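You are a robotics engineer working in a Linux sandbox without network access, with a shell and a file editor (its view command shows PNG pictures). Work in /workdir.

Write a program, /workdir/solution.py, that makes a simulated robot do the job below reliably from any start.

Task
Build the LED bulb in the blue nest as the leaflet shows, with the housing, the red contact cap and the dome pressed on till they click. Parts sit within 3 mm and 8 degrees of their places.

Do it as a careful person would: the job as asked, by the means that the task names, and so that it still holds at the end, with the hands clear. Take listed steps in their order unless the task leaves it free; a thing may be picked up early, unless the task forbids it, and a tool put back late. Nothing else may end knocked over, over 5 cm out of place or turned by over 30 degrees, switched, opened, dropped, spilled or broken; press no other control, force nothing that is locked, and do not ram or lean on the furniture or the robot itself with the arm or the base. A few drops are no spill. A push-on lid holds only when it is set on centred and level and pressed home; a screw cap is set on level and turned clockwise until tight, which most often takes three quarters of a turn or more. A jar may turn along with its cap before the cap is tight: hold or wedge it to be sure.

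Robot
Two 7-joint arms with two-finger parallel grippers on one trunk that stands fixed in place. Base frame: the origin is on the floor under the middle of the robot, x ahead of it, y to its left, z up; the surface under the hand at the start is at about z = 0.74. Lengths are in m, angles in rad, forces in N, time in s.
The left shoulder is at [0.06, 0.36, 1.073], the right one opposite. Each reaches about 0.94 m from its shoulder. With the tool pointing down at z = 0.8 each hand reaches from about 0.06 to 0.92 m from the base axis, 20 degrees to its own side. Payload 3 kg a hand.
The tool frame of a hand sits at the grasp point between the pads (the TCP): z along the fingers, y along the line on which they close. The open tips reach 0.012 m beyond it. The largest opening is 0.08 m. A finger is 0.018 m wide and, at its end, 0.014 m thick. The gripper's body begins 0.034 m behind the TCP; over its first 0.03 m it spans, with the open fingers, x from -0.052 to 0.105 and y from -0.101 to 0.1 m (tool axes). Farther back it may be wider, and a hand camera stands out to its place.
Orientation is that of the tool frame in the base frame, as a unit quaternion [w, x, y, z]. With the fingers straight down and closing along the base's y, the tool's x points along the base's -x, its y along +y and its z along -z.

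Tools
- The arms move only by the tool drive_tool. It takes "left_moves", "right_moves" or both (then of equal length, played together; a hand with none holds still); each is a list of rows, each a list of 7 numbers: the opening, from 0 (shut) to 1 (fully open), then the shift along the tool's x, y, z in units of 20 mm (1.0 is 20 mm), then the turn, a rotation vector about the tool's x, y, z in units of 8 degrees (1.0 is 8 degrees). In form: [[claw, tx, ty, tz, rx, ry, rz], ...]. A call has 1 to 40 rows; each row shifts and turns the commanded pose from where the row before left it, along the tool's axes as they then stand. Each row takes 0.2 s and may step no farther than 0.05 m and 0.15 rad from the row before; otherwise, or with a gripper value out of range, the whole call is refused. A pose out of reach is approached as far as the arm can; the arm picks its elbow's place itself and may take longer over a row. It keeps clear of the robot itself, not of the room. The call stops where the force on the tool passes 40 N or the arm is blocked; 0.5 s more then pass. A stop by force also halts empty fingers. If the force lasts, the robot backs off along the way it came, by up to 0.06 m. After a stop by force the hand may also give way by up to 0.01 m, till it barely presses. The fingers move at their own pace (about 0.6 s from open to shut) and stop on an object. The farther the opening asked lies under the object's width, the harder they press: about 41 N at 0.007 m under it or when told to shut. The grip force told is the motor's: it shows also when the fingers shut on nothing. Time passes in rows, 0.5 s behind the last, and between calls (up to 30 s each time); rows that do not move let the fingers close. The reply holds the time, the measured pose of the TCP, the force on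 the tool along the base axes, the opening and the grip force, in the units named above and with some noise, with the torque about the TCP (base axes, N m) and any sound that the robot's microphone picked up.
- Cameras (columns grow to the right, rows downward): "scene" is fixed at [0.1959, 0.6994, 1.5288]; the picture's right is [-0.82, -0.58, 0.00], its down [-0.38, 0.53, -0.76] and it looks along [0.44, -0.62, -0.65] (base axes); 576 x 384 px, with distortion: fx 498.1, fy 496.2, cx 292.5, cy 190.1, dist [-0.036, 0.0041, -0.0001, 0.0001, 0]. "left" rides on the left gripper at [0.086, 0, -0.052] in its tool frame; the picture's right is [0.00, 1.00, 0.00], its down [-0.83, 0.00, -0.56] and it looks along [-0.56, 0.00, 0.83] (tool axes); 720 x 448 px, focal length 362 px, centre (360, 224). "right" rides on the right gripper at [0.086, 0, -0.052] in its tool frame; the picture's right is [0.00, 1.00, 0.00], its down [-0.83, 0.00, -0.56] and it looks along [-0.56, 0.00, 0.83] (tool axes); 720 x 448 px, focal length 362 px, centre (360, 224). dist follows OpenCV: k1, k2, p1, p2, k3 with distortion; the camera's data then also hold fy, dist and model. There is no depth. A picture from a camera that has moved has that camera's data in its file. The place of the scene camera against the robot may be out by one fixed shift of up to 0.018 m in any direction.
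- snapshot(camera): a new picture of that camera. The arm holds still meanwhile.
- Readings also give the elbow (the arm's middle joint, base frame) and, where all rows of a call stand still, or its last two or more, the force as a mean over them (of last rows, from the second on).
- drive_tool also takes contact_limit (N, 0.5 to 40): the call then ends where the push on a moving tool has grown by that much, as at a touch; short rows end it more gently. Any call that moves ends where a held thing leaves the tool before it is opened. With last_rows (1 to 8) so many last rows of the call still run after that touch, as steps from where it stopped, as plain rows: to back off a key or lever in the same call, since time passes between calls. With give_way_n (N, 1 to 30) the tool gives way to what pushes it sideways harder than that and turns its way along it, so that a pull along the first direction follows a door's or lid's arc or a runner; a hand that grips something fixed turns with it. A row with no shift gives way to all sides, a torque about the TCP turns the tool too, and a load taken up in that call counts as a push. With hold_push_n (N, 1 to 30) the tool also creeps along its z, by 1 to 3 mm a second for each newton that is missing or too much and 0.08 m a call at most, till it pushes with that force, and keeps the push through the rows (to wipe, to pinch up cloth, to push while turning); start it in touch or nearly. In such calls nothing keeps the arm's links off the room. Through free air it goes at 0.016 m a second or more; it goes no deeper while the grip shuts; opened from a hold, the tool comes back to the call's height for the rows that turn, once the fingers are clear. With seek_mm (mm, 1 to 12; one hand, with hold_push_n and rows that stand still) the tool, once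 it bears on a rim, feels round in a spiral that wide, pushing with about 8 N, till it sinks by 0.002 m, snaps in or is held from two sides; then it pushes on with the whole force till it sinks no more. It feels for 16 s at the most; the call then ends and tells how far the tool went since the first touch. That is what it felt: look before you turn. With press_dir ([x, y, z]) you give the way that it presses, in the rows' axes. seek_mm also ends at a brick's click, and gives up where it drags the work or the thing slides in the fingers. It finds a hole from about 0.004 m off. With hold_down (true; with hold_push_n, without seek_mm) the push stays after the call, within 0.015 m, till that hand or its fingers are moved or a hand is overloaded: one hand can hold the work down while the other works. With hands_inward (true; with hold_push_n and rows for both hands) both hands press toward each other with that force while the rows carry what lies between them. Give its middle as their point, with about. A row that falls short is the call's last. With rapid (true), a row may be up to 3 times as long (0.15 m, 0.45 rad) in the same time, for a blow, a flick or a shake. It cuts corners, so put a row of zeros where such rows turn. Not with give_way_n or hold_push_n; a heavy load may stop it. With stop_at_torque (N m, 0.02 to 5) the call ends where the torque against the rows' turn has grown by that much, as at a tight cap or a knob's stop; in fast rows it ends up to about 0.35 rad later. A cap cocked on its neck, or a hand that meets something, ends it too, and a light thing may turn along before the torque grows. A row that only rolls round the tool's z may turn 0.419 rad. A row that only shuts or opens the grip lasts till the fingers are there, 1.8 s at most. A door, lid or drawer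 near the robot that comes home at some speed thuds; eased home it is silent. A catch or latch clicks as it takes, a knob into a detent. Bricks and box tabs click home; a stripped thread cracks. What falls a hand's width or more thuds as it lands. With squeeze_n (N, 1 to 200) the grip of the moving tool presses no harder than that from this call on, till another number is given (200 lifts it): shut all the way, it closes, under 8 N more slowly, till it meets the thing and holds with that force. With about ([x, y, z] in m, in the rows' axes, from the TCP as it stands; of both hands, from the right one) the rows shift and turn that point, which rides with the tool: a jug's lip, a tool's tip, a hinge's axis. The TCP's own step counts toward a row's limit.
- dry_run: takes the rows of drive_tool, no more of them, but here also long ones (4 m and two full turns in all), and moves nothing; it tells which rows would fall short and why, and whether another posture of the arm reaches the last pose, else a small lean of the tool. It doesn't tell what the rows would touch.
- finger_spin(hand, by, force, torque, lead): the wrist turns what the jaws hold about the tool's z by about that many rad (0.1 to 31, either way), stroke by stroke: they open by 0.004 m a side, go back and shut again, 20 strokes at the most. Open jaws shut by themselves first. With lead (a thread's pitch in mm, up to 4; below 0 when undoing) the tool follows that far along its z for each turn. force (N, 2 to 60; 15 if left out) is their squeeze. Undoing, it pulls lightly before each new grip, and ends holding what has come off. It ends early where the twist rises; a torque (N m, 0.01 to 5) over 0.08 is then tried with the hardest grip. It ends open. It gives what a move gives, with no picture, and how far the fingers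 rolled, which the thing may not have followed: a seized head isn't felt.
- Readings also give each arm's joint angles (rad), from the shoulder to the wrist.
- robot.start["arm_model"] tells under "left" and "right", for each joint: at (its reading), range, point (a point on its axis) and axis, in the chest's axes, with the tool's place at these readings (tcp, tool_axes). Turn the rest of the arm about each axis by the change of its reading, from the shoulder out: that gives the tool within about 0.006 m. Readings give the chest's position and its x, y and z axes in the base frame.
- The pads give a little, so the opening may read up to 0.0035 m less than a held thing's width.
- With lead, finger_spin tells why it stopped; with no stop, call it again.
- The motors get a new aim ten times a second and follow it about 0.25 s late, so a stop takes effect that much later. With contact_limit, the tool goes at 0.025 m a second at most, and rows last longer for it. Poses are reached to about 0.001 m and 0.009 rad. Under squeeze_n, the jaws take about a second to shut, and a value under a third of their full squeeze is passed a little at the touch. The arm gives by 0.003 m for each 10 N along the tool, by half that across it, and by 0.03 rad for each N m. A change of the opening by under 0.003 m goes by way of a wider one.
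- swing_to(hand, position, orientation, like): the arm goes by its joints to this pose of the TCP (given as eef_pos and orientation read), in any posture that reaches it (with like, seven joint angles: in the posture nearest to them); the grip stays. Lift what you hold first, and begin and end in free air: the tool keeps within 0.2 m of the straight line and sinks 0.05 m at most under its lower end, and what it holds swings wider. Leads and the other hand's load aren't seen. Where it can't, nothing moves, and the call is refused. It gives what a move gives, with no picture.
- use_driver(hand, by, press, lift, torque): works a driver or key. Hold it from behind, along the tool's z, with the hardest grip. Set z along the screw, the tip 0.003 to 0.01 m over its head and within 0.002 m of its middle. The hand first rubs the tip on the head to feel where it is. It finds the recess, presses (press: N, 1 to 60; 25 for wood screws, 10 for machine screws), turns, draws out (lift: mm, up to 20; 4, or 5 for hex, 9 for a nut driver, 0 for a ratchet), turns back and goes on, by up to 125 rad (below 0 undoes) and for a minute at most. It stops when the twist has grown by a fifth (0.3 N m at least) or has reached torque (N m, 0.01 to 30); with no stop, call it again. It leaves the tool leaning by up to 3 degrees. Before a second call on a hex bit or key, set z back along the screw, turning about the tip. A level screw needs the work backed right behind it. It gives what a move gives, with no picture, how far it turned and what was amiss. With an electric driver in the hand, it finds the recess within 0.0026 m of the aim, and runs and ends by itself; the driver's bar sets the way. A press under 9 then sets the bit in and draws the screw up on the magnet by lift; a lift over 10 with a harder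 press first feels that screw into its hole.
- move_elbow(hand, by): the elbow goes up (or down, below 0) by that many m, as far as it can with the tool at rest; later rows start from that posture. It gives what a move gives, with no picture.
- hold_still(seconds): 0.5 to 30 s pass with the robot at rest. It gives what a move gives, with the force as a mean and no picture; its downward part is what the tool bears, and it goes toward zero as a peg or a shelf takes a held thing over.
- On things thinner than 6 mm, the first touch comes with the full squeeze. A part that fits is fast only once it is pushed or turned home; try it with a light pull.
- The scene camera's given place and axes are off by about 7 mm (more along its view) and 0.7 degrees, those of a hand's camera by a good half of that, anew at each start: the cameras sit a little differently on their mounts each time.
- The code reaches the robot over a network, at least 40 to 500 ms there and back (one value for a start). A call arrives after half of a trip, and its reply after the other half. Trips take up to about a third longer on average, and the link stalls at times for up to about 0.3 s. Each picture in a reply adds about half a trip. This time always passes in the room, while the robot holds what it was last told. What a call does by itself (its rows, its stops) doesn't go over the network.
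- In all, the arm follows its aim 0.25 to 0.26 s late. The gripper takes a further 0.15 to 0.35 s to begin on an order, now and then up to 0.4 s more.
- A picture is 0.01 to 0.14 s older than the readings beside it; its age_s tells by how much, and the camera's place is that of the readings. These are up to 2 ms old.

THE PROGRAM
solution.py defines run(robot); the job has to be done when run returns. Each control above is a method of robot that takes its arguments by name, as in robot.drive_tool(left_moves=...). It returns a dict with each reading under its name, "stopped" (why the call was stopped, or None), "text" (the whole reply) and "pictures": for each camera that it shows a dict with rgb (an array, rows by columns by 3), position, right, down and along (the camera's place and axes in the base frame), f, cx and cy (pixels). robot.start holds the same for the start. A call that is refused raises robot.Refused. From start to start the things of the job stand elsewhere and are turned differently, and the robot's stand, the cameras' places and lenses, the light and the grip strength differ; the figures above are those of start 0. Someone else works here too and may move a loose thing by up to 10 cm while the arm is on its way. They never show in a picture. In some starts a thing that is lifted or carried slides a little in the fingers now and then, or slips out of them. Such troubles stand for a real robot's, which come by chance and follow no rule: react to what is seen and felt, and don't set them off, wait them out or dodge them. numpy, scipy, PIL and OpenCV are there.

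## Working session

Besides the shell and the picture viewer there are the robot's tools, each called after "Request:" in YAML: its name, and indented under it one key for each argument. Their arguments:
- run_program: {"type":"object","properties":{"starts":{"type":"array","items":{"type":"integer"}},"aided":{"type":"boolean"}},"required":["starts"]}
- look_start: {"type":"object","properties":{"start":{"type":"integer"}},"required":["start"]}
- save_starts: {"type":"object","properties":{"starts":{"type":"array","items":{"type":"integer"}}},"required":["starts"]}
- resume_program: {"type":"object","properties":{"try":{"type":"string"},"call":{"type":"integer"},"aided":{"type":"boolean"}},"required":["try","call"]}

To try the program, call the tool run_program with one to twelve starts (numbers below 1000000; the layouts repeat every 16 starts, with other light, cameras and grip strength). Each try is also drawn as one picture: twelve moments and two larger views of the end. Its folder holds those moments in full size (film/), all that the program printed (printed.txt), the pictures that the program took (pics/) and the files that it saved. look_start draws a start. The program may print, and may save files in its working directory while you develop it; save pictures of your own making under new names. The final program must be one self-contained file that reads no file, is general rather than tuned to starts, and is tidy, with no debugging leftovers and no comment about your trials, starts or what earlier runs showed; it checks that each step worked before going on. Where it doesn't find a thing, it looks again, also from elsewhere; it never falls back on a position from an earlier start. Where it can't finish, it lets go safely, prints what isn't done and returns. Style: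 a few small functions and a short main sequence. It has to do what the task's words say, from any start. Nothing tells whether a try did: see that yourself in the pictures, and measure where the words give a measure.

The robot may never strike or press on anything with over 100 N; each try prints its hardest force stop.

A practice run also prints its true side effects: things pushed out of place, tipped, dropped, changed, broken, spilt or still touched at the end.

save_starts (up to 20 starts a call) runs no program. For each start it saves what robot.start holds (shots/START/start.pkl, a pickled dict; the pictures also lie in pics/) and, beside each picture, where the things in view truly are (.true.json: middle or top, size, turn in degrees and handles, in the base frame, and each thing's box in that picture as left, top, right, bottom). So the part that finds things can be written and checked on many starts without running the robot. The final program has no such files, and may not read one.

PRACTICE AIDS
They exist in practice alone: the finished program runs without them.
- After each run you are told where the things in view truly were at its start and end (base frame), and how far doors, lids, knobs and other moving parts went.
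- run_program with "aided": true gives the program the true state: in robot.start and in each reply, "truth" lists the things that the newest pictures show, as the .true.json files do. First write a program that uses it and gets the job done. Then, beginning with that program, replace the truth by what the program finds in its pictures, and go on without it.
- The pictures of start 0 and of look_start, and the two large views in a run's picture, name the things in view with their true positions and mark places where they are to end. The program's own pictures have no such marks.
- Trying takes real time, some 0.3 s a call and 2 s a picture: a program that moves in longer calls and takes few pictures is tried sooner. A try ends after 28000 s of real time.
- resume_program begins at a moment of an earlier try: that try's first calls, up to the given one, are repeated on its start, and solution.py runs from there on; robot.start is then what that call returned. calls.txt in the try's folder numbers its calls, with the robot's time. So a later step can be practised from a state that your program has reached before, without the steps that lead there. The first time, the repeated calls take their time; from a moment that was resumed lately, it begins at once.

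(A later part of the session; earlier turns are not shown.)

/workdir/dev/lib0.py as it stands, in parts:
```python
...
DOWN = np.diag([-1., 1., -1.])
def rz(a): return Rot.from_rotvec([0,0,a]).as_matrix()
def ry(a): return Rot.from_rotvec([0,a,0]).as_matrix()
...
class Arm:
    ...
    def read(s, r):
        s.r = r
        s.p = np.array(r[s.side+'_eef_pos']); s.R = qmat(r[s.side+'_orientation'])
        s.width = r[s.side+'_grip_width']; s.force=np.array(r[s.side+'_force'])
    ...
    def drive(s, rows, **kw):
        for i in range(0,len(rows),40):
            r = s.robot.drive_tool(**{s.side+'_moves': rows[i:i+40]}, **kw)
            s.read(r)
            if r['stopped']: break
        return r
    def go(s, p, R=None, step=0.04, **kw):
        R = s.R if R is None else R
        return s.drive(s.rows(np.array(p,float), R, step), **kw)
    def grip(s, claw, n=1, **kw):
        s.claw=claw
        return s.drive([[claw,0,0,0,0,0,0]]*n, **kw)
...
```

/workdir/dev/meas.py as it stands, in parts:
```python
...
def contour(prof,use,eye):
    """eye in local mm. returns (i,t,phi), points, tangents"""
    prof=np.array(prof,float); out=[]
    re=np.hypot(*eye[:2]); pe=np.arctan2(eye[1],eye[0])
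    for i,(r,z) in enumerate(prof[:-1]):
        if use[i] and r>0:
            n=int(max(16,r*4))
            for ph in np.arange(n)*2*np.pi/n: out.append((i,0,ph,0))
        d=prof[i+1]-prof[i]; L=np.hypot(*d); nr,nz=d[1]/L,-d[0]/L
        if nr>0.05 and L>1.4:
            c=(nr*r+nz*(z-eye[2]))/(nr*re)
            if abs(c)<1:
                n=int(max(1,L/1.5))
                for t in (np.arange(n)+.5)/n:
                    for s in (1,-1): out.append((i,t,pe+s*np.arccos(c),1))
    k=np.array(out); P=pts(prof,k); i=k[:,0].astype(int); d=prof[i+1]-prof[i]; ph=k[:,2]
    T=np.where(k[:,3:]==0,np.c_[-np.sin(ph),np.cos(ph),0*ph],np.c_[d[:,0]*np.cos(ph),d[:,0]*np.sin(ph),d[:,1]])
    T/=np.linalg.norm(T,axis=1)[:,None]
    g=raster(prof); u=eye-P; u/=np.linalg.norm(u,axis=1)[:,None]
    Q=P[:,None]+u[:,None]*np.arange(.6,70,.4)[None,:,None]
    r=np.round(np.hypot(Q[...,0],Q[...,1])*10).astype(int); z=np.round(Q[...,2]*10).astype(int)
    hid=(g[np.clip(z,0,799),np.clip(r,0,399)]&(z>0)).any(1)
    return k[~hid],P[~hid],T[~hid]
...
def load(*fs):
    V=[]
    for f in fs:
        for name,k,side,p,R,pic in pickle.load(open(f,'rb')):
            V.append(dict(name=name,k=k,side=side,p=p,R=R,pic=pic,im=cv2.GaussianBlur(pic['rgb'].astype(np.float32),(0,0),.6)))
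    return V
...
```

View /workdir/tmp/a.png

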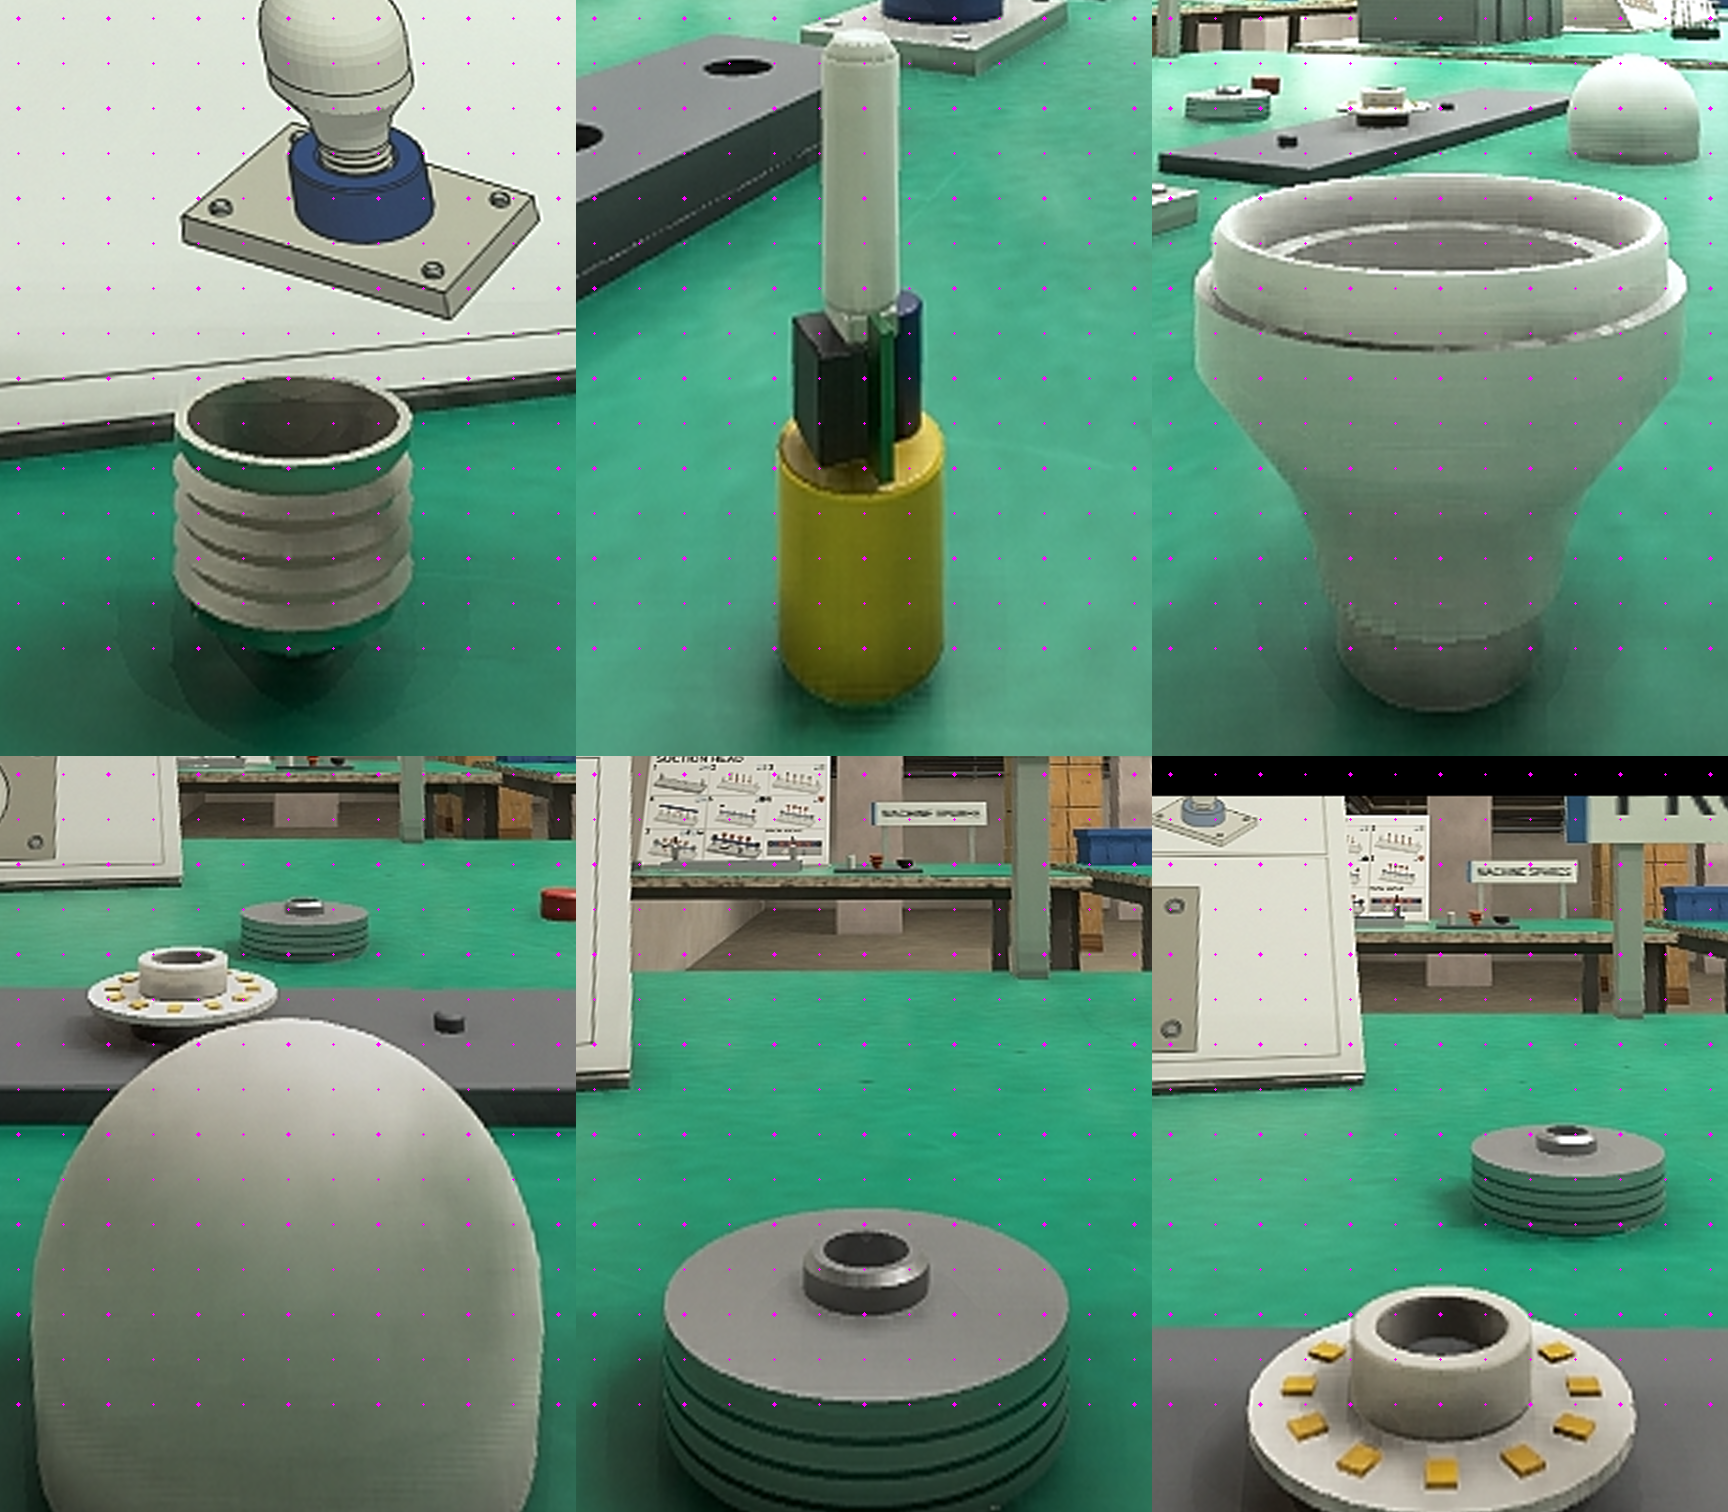

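```bash
cd /workdir; python3 - <<'EOF'
s=open('dev/meas.py').read()
s=s.replace("""        if use[i] and r>0:
            n=int(max(16,r*4))
            for ph in np.arange(n)*2*np.pi/n: out.append((i,0,ph,0))
""","""        if r>0:
            n=int(max(16,r*4))
            for ph in np.arange(n)*2*np.pi/n:
                e=np.array([re*np.cos(ph-pe)-r,eye[2]-z]); d1=prof[i+1]-prof[i]; d0=prof[i]-prof[i-1 if i else -2]
                if use[i] or ((e[0]*d1[1]-e[1]*d1[0])*(e[0]*d0[1]-e[1]*d0[0])<0 and d0[0]*d1[1]-d0[1]*d1[0]>0): out.append((i,0,ph,0))
""")
open('dev/meas.py','w').write(s)
EOF
python3 dev/ba4.py
cat dev/lib0.py > solution.py; cat >> solution.py <<'EOF'
def run(robot):
    np.set_printoptions(precision=1,suppress=True)
    arms={'left':Arm(robot,'left'),'right':Arm(robot,'right')}
    N=np.array([0.590,0.0999]); log=[]
    def say(A,tag,ref):
        extra=[l for l in A.r['text'].split('\n') if not l.startswith(('left_','right_','chest','clock','left j','right j'))]
        print(tag,(A.p-ref)*1000,'F',A.force,'w',round(A.width*1000,1),A.r[A.side+'_finger_force'],A.r['stopped'],extra or '')
    def obs(side,name):
        A=arms[side]; s=1 if side=='left' else -1
        R=rz(-s*np.radians(55))@ry(-np.radians(35))@DOWN
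        A.claw=1
        A.go(np.r_[N,0.81]-R@np.array([-0.56,0,0.83])*0.23-R@np.array([0.086,0,-0.052]),R)
    def snap(A,name): log.append((name,0,A.side,A.p.copy(),A.R.copy(),A.snap()))
    def park(A): A.go([A.p[0],A.p[1],0.95]); A.go([0.42,0.38 if A.side=='left' else -0.38,0.97],DOWN)
    steps=[('shell','left',(688.1,235.5,740),30.5,26,765,750,8),
           ('housing','left',(392.8,193,740),40,53,783,766,30),
           ('driver','left',(472.4,380.4,740),60,18,825,770,8),
           ('sink','right',(703,-139,740),19.3,44,848,808,8),
           ('board','right',(590,-110,755),14.8,20,848,820,8),
           ('cap','right',(763,-245,740),13.5,18,848,828,30),
           ('dome','right',(481,-134,740),13.5,55,850,806,30)]
    last=None
    for name,side,b,h,w,z0,z1,F in steps:
        A=arms[side]; O=arms['right' if side=='left' else 'left']
        if side!=last: park(A); park(O); obs(O.side,name)
        last=side
        g=np.array(b)*1e-3+[0,0,h*1e-3]
        A.claw=min(1,(w+20)/80)
        A.go([g[0],g[1],0.91],DOWN); A.go(g+[0,0,0.02],DOWN); A.go(g+[0,0,0.008],DOWN,step=0.006); A.go(g,DOWN,step=0.003); say(A,name+' at',g)
        A.grip(0.0,1); say(A,'shut',g); off=A.p-g; snap(A,name+' shut')
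        A.go([g[0],g[1],0.91],DOWN); say(A,'lifted',g)
        A.go([N[0],N[1],0.91],DOWN)
        ref=np.r_[N,h*1e-3]+off*[1,0,1]
        if name=='shell': z0=778
        A.go(ref+[0,0,z0*1e-3+0.008],DOWN); say(A,' hover',ref)
        for dz in (0.005,0.002,0):
            A.go(ref+[0,0,z0*1e-3+dz],DOWN,step=0.002); say(A,' hover',ref)
        snap(A,name+' held'); snap(O,name+' held')
        while A.p[2]-ref[2]>z1*1e-3:
            r=A.drive([[0,0,0,0.05,0,0,0]]*40,contact_limit=6); say(A,' down',ref)
            if r['stopped']: break
        if F>10:
            for i in range(14):
                r=A.drive([[0,0,0,0.05,0,0,0],[0,0,0,0,0,0,0],[0,0,0,0,0,0,0]]); say(A,' press',ref)
                if r['stopped'] or abs(A.force[2])>F: break
        else:
            r=A.drive([[0,0,0,0,0,0,0]]*3,hold_push_n=8,seek_mm=3); say(A,' seek',ref)
        A.grip(min(1,(w+12)/80),1); say(A,' open',ref)
        A.go([N[0],N[1],0.90],DOWN); A.grip(1.0); snap(A,name+' set'); snap(O,name+' set')
    pickle.dump(log,open('close.pkl','wb'))
EOF
```

```text
screw shell [688.08 235.54 740.  ] [(0.0, 0.0), (4.3, 0.5), (4.9, 2.3), (11.6, 6.6), (13.1, 9.7), (12.9, 22.6), (13.1, 26.0), (11.7, 26.1), (11.5, 9.0), (0.0, 9.0)] 0.12866723930610105
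driver [472.36 380.38 740.  ] [(0.0, 0.0), (8.0, 0.4), (9.2, 1.9), (9.2, 22.5), (4.8, 22.0), (4.2, 38.0), (4.2, 66.1), (2.9, 68.1), (0.0, 68.0)] 0.2116715294514362
lamp housing [392.83 193.   740.  ] [(0.0, 0.0), (10.4, 0.1), (11.5, 1.6), (11.8, 9.0), (13.5, 9.1), (14.4, 14.3), (17.2, 21.2), (21.9, 27.6), (26.5, 34.2), (26.6, 42.2), (25.3, 41.1), (24.1, 48.3), (23.2, 48.3), (23.5, 41.0), (20.5, 41.7), (9.2, 15.2), (9.5, 3.0), (0.0, 3.0)] 0.1802582500103298
opal dome [ 481.48 -133.98  740.  ] [(0.0, 0.0), (26.9, -0.4), (27.3, 7.0), (27.7, 14.4), (26.9, 20.0), (25.4, 24.8), (22.8, 29.6), (19.6, 33.4), (15.3, 36.8), (10.9, 39.2), (5.4, 41.1), (0.0, 41.5)] 0.194354346235923
heat sink [ 703.44 -138.88  740.  ] [(4.7, 0.0), (21.9, 0.7), (22.1, 12.9), (7.0, 12.9), (7.0, 15.8), (6.0, 16.8), (4.7, 16.9), (4.7, 0.0)] 0.20339556464593223
diode board [ 589.88 -110.13  755.  ] [(7.2, 1.4), (20.8, -0.3), (21.1, 1.6), (10.0, 1.6), (10.0, 8.9), (7.3, 8.9), (7.5, 0.0)] 0.18727839294751447
contact cap [ 762.68 -245.08  740.  ] [(0.0, 0.0), (8.9, -0.0), (9.0, 10.0), (8.0, 11.0), (0.0, 11.0)] 0.12769400400277867
```

Request:
run_program:
  starts: [2]
  aided: true

```text
start 2: the program ran to its end; ended at 334 s after 197 calls; force stops 0; side effects: none; picture: runs/007_start2/film.png
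truly, at the start (base frame, m): screw shell middle [0.688, 0.236, 0.753], turned -139.0 degrees; driver middle [0.472, 0.38, 0.774], turned 139.0 degrees; heat sink middle [0.703, -0.139, 0.748], turned 21.0 degrees; diode board middle [0.59, -0.11, 0.759], turned -90.0 degrees; lamp housing middle [0.393, 0.193, 0.764], turned 173.0 degrees; contact cap middle [0.763, -0.245, 0.745], turned 95.0 degrees; opal dome middle [0.481, -0.134, 0.761], turned 64.0 degrees; pegged parts holder middle [0.59, -0.14, 0.75], turned -90.0 degrees; drilled parts holder middle [0.59, 0.31, 0.749], turned -90.0 degrees; leaflet middle [0.871, 0.143, 0.873], turned -75.0 degrees
truly, at the end (base frame, m): screw shell middle [0.59, 0.1, 0.767], turned -119.0 degrees; lamp housing middle [0.59, 0.1, 0.795], turned -165.0 degrees; opal dome middle [0.59, 0.1, 0.834], turned 64.0 degrees; drilled parts holder middle [0.59, 0.31, 0.749], turned -90.0 degrees; pegged parts holder middle [0.59, -0.14, 0.75], turned -90.0 degrees; leaflet middle [0.871, 0.143, 0.873], turned -75.0 degrees
  7.1] w 16.8 29.0 None 
 press [  0.6  -0.5 834.3] F [ 0.7 -0.3  7.1] w 16.8 28.6 None 
 press [  0.6  -0.2 834.1] F [ 0.   0.6 10. ] w 16.8 28.8 None 
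 press [  1.3   0.2 833.8] F [ 0.1 -0.5 13.2] w 16.8 29.0 None 
 press [  1.    0.4 833.7] F [ 0.2 -1.2 13.9] w 16.8 29.6 None 
 press [  1.5   1.  833.7] F [ 0.  -1.4 15.6] w 16.8 28.7 None 
 press [  1.7   0.6 833.6] F [-0.6 -0.4 17.4] w 16.8 29.0 None 
 press [  1.8   0.6 833.6] F [-0.7 -1.3 17.2] w 16.8 28.7 None 
 press [  2.    1.1 833.6] F [-0.9 -1.4 18.4] w 16.8 28.9 None 
 press [  1.7   1.2 833.5] F [ 0.  -1.8 20.2] w 16.8 28.8 None 
 press [  1.8   0.8 833.5] F [ 0.5 -0.6 22.1] w 16.8 29.2 None 
 open [  1.6   0.6 834.7] F [0.6 0.9 0.9] w 30.0 0.1 None 
dome at [-0.4 -0.4 -0.6] F [ 0.6 -0.7  0.5] w 75.1 0.0 None 
shut [-0.3 -0.3 -0.5] F [ 0.4 -1.5 -0.3] w 54.1 28.7 None 
lifted [ -2.    1.8 154.8] F [-0.5  0.   0.2] w 54.1 28.3 None 
 hover [ -1.6  -0.1 856.6] F [-0.3  0.1 -0.2] w 54.1 29.2 None 
 hover [  0.1  -0.5 855.3] F [-0.5 -0.4  1. ] w 54.1 28.6 None 
 hover [  0.6   0.5 852.5] F [-1.1  0.8  0.7] w 54.1 28.7 None 
 hover [  0.5   0.5 850. ] F [ 0.   0.8 -0.1] w 54.1 29.2 None 
 down [  0.9   1.2 823.2] F [0.6 1.  2.2] w 54.1 29.0 stopped in row 32 (right hand): the force on the tool changed by as much as was asked; the commanded pose now lies on the row's line, as far along as the tool got ["stopped in row 32 (right hand): the force on the tool changed by as much as was asked; the commanded pose now lies on the row's line, as far along as the tool got"]
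 press [  0.7   1.4 823.1] F [1.8 2.  3.6] w 54.1 28.9 None 
 press [  0.6   1.4 823.1] F [0.7 1.6 3.8] w 54.1 28.3 None 
 press [  1.4   1.4 822.8] F [0.8 2.4 3.8] w 54.1 28.9 None 
 press [  1.8   1.4 822.4] F [1.4 3.2 4.9] w 54.1 28.9 None 
 press [  1.7   1.5 822.1] F [1.3 2.8 6.4] w 54.1 28.8 None 
 press [  1.5   1.9 822. ] F [1.3 3.4 7. ] w 54.1 28.7 None 
 press [  1.5   2.7 821.2] F [1.  3.1 7. ] w 54.1 28.8 None 
 press [  0.8   1.5 819.8] F [-0.1 -0.1  1.9] w 54.1 28.6 None 
 press [ -0.1  -0.3 813.4] F [-1.7 -1.5  0.1] w 54.1 29.0 None ['heard: snap']
 press [ -0.2  -0.4 813.1] F [-0.9 -0.3 -1.3] w 54.1 28.9 None 
 press [  0.1   0.1 812.9] F [-0.5 -2.2  2.1] w 54.1 28.8 None 
 press [  0.    0.2 812.9] F [-1.  -3.5  3.6] w 54.1 29.0 None 
 press [  0.1   0.1 812.7] F [-2.2 -2.7  5.8] w 54.1 29.1 None 
 press [ -0.1  -0.1 812.6] F [-1.5 -1.7  6.7] w 54.1 28.8 None 
 open [ -0.1  -0.1 812.8] F [ 0.7  0.4 -0.7] w 67.0 0.0 None
```

```bash
cd /workdir; cat runs/$(ls runs | tail -1)/printed.txt | cut -c1-260
```

```text
shell at [ 0.9 -0.7 -0.2] F [-0.2  0.2 -0.2] w 45.8 0.0 None 
shut [ 0.9 -0.6 -0.2] F [-1.1  0.3 -0.2] w 25.4 29.2 None 
lifted [  2.2   0.2 138.1] F [ 0.1 -0.6 -0.6] w 25.4 29.5 None 
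 hover [  0.9   0.6 785.3] F [ 0.4  0.  -0.6] w 25.4 29.1 None 
 hover [  0.5  -0.4 783.6] F [0.1 0.  0.5] w 25.4 29.0 None 
 hover [  0.   -0.4 780.5] F [ 0.3 -0.5 -0.4] w 25.4 29.0 None 
 hover [ -0.4   0.5 777.8] F [ 0.3 -0.2 -0.1] w 25.4 28.8 None 
 down [ -0.4  -0.1 754. ] F [0.2 1.1 0.1] w 25.4 29.5 stopped in row 27 (left hand): the force on the tool changed by as much as was asked; the commanded pose now lies on the row's line, as far along as the tool got ["stopped in row 27 (left hand): the force o
 seek [  0.5   0.1 753.8] F [-0.2 -0.2  1.8] w 25.4 29.2 stopped in row 3 (left hand): it sank and bears again, or is held from two sides; the commanded pose is now the measured one ['the left tool went since the first touch: [0.0008, 0.0003, -0.0002]', 'stopp
 open [  0.5   0.1 753.8] F [-0.3  0.6  0.5] w 38.5 0.1 None 
housing at [-0.1  0.3  0. ] F [-0.2  0.  -0.3] w 72.5 0.1 None 
shut [-0.   0.4  0.2] F [ 0.  -0.2  0.8] w 51.8 28.9 None 
lifted [  0.6   1.2 130.6] F [-0.2 -1.3  0.3] w 51.8 28.5 None 
 hover [ -1.   -0.8 790.7] F [ 0.  -0.1  0.6] w 51.8 28.7 None 
 hover [  1.2   0.6 787.2] F [-0.4  0.2  0.3] w 51.8 28.9 None 
 hover [ -0.5   0.1 786.1] F [-0.2  0.3 -0.6] w 51.8 28.9 None 
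 hover [ -0.8   0.5 782.7] F [ 0.1  0.7 -0.3] w 51.8 28.8 None 
 down [ -0.2   0.6 770.7] F [ 0.4 -0.2  1. ] w 51.8 28.7 stopped in row 15 (left hand): the force on the tool changed by as much as was asked; the commanded pose now lies on the row's line, as far along as the tool got ['heard: snap', "stopped in row 15 (left 
 press [ -0.4   0.8 770.7] F [ 0.7 -1.8  1.8] w 51.8 29.2 None 
 press [ -0.3   0.8 770.6] F [ 0.2 -1.7  4.3] w 51.8 28.8 None 
 press [ -0.3   0.8 770.5] F [ 0.5 -1.9  6. ] w 51.8 28.8 None 
 press [ -0.1   0.8 770.4] F [ 0.3 -1.3  8.7] w 51.8 29.5 None 
 press [  0.    0.6 770.4] F [ 0.  -0.2 11.9] w 51.8 28.9 None 
 press [ -0.1   0.5 770.3] F [ 1.  -0.1 13.8] w 51.8 29.1 None 
 press [  0.4   0.2 770.3] F [-2.1 -0.2 15.4] w 51.8 29.1 None 
 press [  0.4   0.  770.3] F [-0.9 -0.4 15.6] w 51.8 28.4 None 
 press [  0.4   0.1 770.2] F [ 0.5 -0.5 17.6] w 51.8 28.3 None 
 press [  0.8  -0.2 769.9] F [-0.2  0.6 20. ] w 51.7 28.2 None 
 press [  1.1   0.4 768.9] F [ 0.9 -0.4 20.6] w 51.7 28.0 None 
 press [  1.3  -0.1 767.7] F [-0.2  1.2 20.8] w 51.3 27.6 None 
 press [  1.8  -0.2 767.7] F [-1.7  0.8 22.9] w 51.3 26.9 None 
 press [  1.7  -0.4 767.6] F [-1.6  3.2 25.4] w 51.3 28.2 None 
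 open [  1.6   0.2 767.8] F [ 0.4 -0.3  0.6] w 65.6 0.1 None 
driver at [-0.7 -1.3  0.4] F [ 0.5 -0.3 -0.2] w 38.5 0.1 None 
shut [-0.7 -1.2  0.4] F [ 0.1  1.1 -0.9] w 7.9 29.3 None 
lifted [  0.5  -0.7 109. ] F [-0.2  0.3  0.1] w 7.9 28.8 None 
 hover [  0.7   0.2 832.2] F [-0.9  0.7  0.1] w 7.9 28.5 None 
 hover [ -0.1  -0.4 831.1] F [-0.5  0.6  0.6] w 7.9 28.7 None 
 hover [ -0.3  -0.3 827.5] F [0.4 0.5 0.6] w 7.9 28.6 None 
 hover [ -0.2  -0.2 825.2] F [ 0.4  0.2 -0.2] w 7.9 29.2 None 
 down [  0.6   0.5 784.8] F [-0.1  0.2  0.6] w 7.9 28.7 None 
 down [  0.3  -0.7 773. ] F [-1.   0.1  0.9] w 7.9 29.4 stopped in row 17 (left hand): the force on the tool changed by as much as was asked; the commanded pose now lies on the row's line, as far along as the tool got ["stopped in row 17 (left hand): the force
 seek [ -2.2  -1.2 771.1] F [3.2 0.7 8.7] w 7.9 29.0 None ['the left tool went since the first touch: [-0.0028, -0.0005, -0.0014]']
 open [ -2.2  -0.8 771.3] F [ 0.4  0.6 -0.8] w 29.7 0.1 None 
sink at [ 0.7 -0.3 -0.6] F [-0.6  0.  -1.2] w 64.1 0.1 None 
shut [ 0.6  0.1 -0.6] F [ 0.1 -0.2 -0.4] w 43.4 29.4 None 
lifted [ -1.9  -1.2 150.1] F [-0.9 -0.3  0.4] w 43.4 29.0 None 
 hover [ -0.3  -0.5 858.1] F [-0.1  0.9 -0.1] w 43.4 28.4 None 
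 hover [ -0.5  -0.5 850.9] F [ 0.5  0.5 -1. ] w 43.4 29.1 None 
 hover [ -0.4  -0.5 850.1] F [-0.7 -0.1 -0.5] w 43.4 28.8 None 
 hover [  0.3  -0.2 846.6] F [ 0.6 -0.1 -0.8] w 43.4 28.6 None 
 down [  1.    0.  813.3] F [ 0.5 -0.5  0.9] w 43.4 28.9 stopped in row 39 (right hand): the force on the tool changed by as much as was asked; the commanded pose now lies on the row's line, as far along as the tool got ["stopped in row 39 (right hand): the fo
 seek [  3.2   0.7 812.7] F [-1.8 -0.3  5.5] w 43.4 28.5 None ['the right tool went since the first touch: [0.002, 0.0002, -0.0002]']
 open [  3.    0.6 813.1] F [ 0.5 -0.6 -0.6] w 56.3 0.1 None 
board at [ 0.8  0.2 -0.5] F [0.9 0.1 0.5] w 40.2 0.1 None 
shut [ 0.6  0.3 -0.8] F [ 0.7  0.1 -0.4] w 19.2 28.3 None 
lifted [ -1.4  -0.5 139.2] F [ 0.2  0.4 -0.6] w 19.2 28.8 None 
 hover [ -0.6   1.1 857. ] F [-0.1 -0.6  0.9] w 19.2 28.7 None 
 hover [ -0.3  -2.6 853.1] F [ 0.7 -0.7 -0.2] w 19.2 29.0 None 
 hover [ -0.6   0.7 849.9] F [-0.6 -0.4  0.9] w 19.2 28.9 None 
 hover [  0.3  -0.9 846.9] F [ 0.5  0.5 -0.5] w 19.2 29.0 None 
 down [  0.9   0.  826.1] F [ 0.7 -0.6  1.1] w 19.2 29.6 stopped in row 27 (right hand): the force on the tool changed by as much as was asked; the commanded pose now lies on the row's line, as far along as the tool got ["stopped in row 27 (right hand): the fo
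 seek [ -0.2  -2.6 825.9] F [0.2 3.2 8. ] w 19.2 29.1 None ['the right tool went since the first touch: [-0.0011, -0.0021, 0.0002]']
 open [ -0.2  -2.6 826.2] F [-0.3 -0.4  0.5] w 32.1 0.3 None 
cap at [1.5 0.5 0.9] F [ 0.3  0.  -0.1] w 38.4 0.1 None 
shut [1.4 0.4 0.9] F [-0.1 -0.5  0.3] w 16.8 28.8 None 
lifted [ -0.9  -0.8 154.7] F [0.4 0.4 0.1] w 16.8 28.8 None 
 hover [ -1.4   1.4 856.2] F [ 0.  -0.4 -0.2] w 16.8 28.8 None 
 hover [ -0.3  -0.7 853.9] F [-0.8  0.3 -0.1] w 16.8 29.2 None 
 hover [  0.4  -0.7 849.1] F [ 1.  -0.1  0.3] w 16.8 28.7 None 
 hover [  0.    0.3 848.1] F [-0.3 -0.4 -0.4] w 16.8 28.8 None 
 down [  0.2  -0.3 834.7] F [ 0.1  0.5 -0.1] w 16.8 29.2 stopped in row 18 (right hand): the force on the tool changed by as much as was asked; the commanded pose now lies on the row's line, as far along as the tool got ['heard: snap', "stopped in row 18 (righ
 press [  0.2  -0.3 834.6] F [ 0.5 -0.6  2.8] w 16.8 29.3 None 
 press [  0.4  -0.2 834.4] F [-0.1 -0.3  4.1] w 16.8 29.2 None 
 press [  0.7   0.1 834.3] F [ 0.3 -0.6  6. ] w 16.8 29.1 None 
 press [  0.7  -0.6 834.2] F [ 0.1 -0.3  7.1] w 16.8 29.0 None 
 press [  0.6  -0.5 834.3] F [ 0.7 -0.3  7.1] w 16.8 28.6 None 
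 press [  0.6  -0.2 834.1] F [ 0.   0.6 10. ] w 16.8 28.8 None 
 press [  1.3   0.2 833.8] F [ 0.1 -0.5 13.2] w 16.8 29.0 None 
 press [  1.    0.4 833.7] F [ 0.2 -1.2 13.9] w 16.8 29.6 None 
 press [  1.5   1.  833.7] F [ 0.  -1.4 15.6] w 16.8 28.7 None 
 press [  1.7   0.6 833.6] F [-0.6 -0.4 17.4] w 16.8 29.0 None 
 press [  1.8   0.6 833.6] F [-0.7 -1.3 17.2] w 16.8 28.7 None 
 press [  2.    1.1 833.6] F [-0.9 -1.4 18.4] w 16.8 28.9 None 
 press [  1.7   1.2 833.5] F [ 0.  -1.8 20.2] w 16.8 28.8 None 
 press [  1.8   0.8 833.5] F [ 0.5 -0.6 22.1] w 16.8 29.2 None 
 open [  1.6   0.6 834.7] F [0.6 0.9 0.9] w 30.0 0.1 None 
dome at [-0.4 -0.4 -0.6] F [ 0.6 -0.7  0.5] w 75.1 0.0 None 
shut [-0.3 -0.3 -0.5] F [ 0.4 -1.5 -0.3] w 54.1 28.7 None 
lifted [ -2.    1.8 154.8] F [-0.5  0.   0.2] w 54.1 28.3 None 
 hover [ -1.6  -0.1 856.6] F [-0.3  0.1 -0.2] w 54.1 29.2 None 
 hover [  0.1  -0.5 855.3] F [-0.5 -0.4  1. ] w 54.1 28.6 None 
 hover [  0.6   0.5 852.5] F [-1.1  0.8  0.7] w 54.1 28.7 None 
 hover [  0.5   0.5 850. ] F [ 0.   0.8 -0.1] w 54.1 29.2 None 
 down [  0.9   1.2 823.2] F [0.6 1.  2.2] w 54.1 29.0 stopped in row 32 (right hand): the force on the tool changed by as much as was asked; the commanded pose now lies on the row's line, as far along as the tool got ["stopped in row 32 (right hand): the force
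 press [  0.7   1.4 823.1] F [1.8 2.  3.6] w 54.1 28.9 None 
 press [  0.6   1.4 823.1] F [0.7 1.6 3.8] w 54.1 28.3 None 
 press [  1.4   1.4 822.8] F [0.8 2.4 3.8] w 54.1 28.9 None 
 press [  1.8   1.4 822.4] F [1.4 3.2 4.9] w 54.1 28.9 None 
 press [  1.7   1.5 822.1] F [1.3 2.8 6.4] w 54.1 28.8 None 
 press [  1.5   1.9 822. ] F [1.3 3.4 7. ] w 54.1 28.7 None 
 press [  1.5   2.7 821.2] F [1.  3.1 7. ] w 54.1 28.8 None 
 press [  0.8   1.5 819.8] F [-0.1 -0.1  1.9] w 54.1 28.6 None 
 press [ -0.1  -0.3 813.4] F [-1.7 -1.5  0.1] w 54.1 29.0 None ['heard: snap']
 press [ -0.2  -0.4 813.1] F [-0.9 -0.3 -1.3] w 54.1 28.9 None 
 press [  0.1   0.1 812.9] F [-0.5 -2.2  2.1] w 54.1 28.8 None 
 press [  0.    0.2 812.9] F [-1.  -3.5  3.6] w 54.1 29.0 None 
 press [  0.1   0.1 812.7] F [-2.2 -2.7  5.8] w 54.1 29.1 None 
 press [ -0.1  -0.1 812.6] F [-1.5 -1.7  6.7] w 54.1 28.8 None 
 open [ -0.1  -0.1 812.8] F [ 0.7  0.4 -0.7] w 67.0 0.0 None 
```

```bash
cd /workdir; python3 -c "
import pickle,cv2,numpy as np
log=pickle.load(open('runs/007_start2/close.pkl','rb'))
print(len(log))
cols=[]
for i in range(7):
    L=log[i*5:i*5+5]
    a=L[1][5]['rgb'][148:448,210:510][::-1,::-1,::-1]
    b=L[3][5]['rgb'][70:370,210:510][::-1,::-1,::-1]
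    c=cv2.resize(L[2][5]['rgb'][140:370,260:460][::-1,::-1,::-1],(300,345),interpolation=cv2.INTER_CUBIC)
    d=cv2.resize(L[4][5]['rgb'][140:370,260:460][::-1,::-1,::-1],(300,345),interpolation=cv2.INTER_CUBIC)
    cols.append(np.vstack([a,c,b,d]))
cv2.imwrite('tmp/a.png',np.hstack(cols))
"
```

```text
35
```

View /workdir/tmp/a.png

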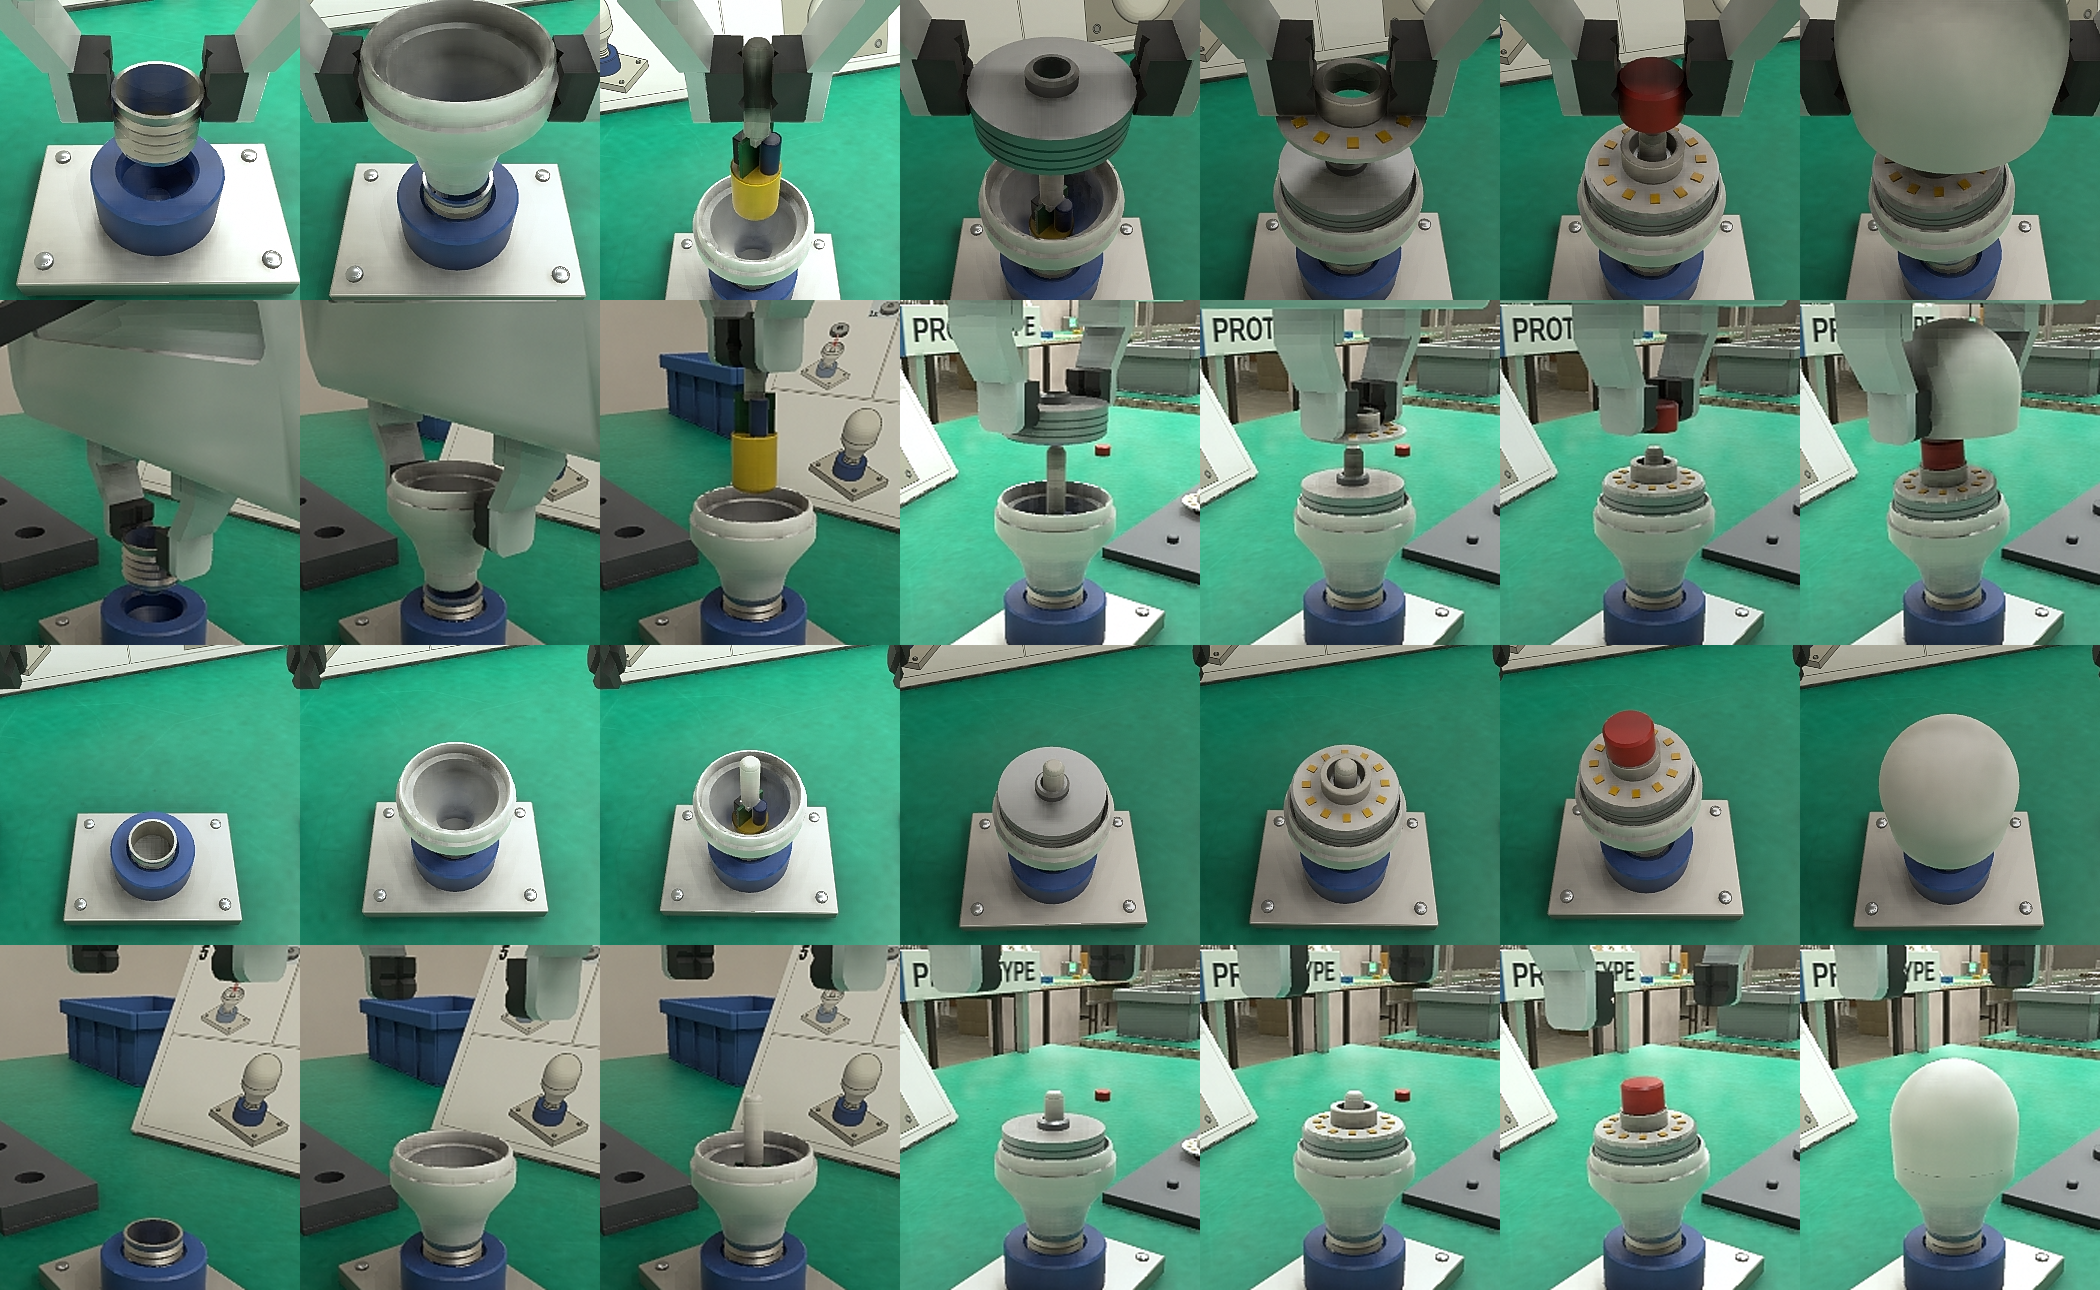

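```bash
cd /workdir; python3 -c "
import cv2
im=cv2.imread('runs/007_start2/film.png'); print(im.shape)
h=im.shape[0]
cv2.imwrite('tmp/a.png',im[int(h*.58):])
"; sed -n '1,400p' runs/007_start2/calls.txt | awk 'NR%12==0' | tr '\n' ';'
cat dev/lib0.py > solution.py; cat >> solution.py <<'EOF'
def run(robot):
    arms={'left':Arm(robot,'left'),'right':Arm(robot,'right')}
    log=[]
    def snap(A,name,k): log.append((name,k,A.side,A.p.copy(),A.R.copy(),A.snap()))
    R=ry(np.radians(20))@DOWN
    for A,s in ((arms['right'],-1),(arms['left'],1)): A.go([0.42,0.40*s,1.04],DOWN,step=0.049)
    for A,s in ((arms['right'],-1),(arms['left'],1)):
        for x,y in ((0.42,0.36),(0.66,0.36),(0.66,0.10),(0.42,0.10)):
            r=A.go(np.array([x,y*s,1.06])-R@np.array([0.086,0,-0.052]),R,step=0.049)
            snap(A,'survey',(x,y*s)); print(A.p,r['stopped'])
        if s<0: A.go([0.42,0.40*s,1.04],DOWN,step=0.049)
    pickle.dump(log,open('close.pkl','wb'))
EOF
```

```text
(1000, 1280, 3)
12 18.8 s drive_tool;24 42.9 s drive_tool;36 59.1 s drive_tool;48 74.1 s drive_tool;60 88.1 s snapshot;72 103.5 s drive_tool;84 143.4 s drive_tool;96 163.6 s drive_tool;108 198.1 s snapshot;120 213.7 s drive_tool;132 247.6 s drive_tool;144 263.2 s drive_tool;156 278.2 s drive_tool;168 295.8 s drive_tool;180 314.0 s drive_tool;192 329.0 s drive_tool;
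```

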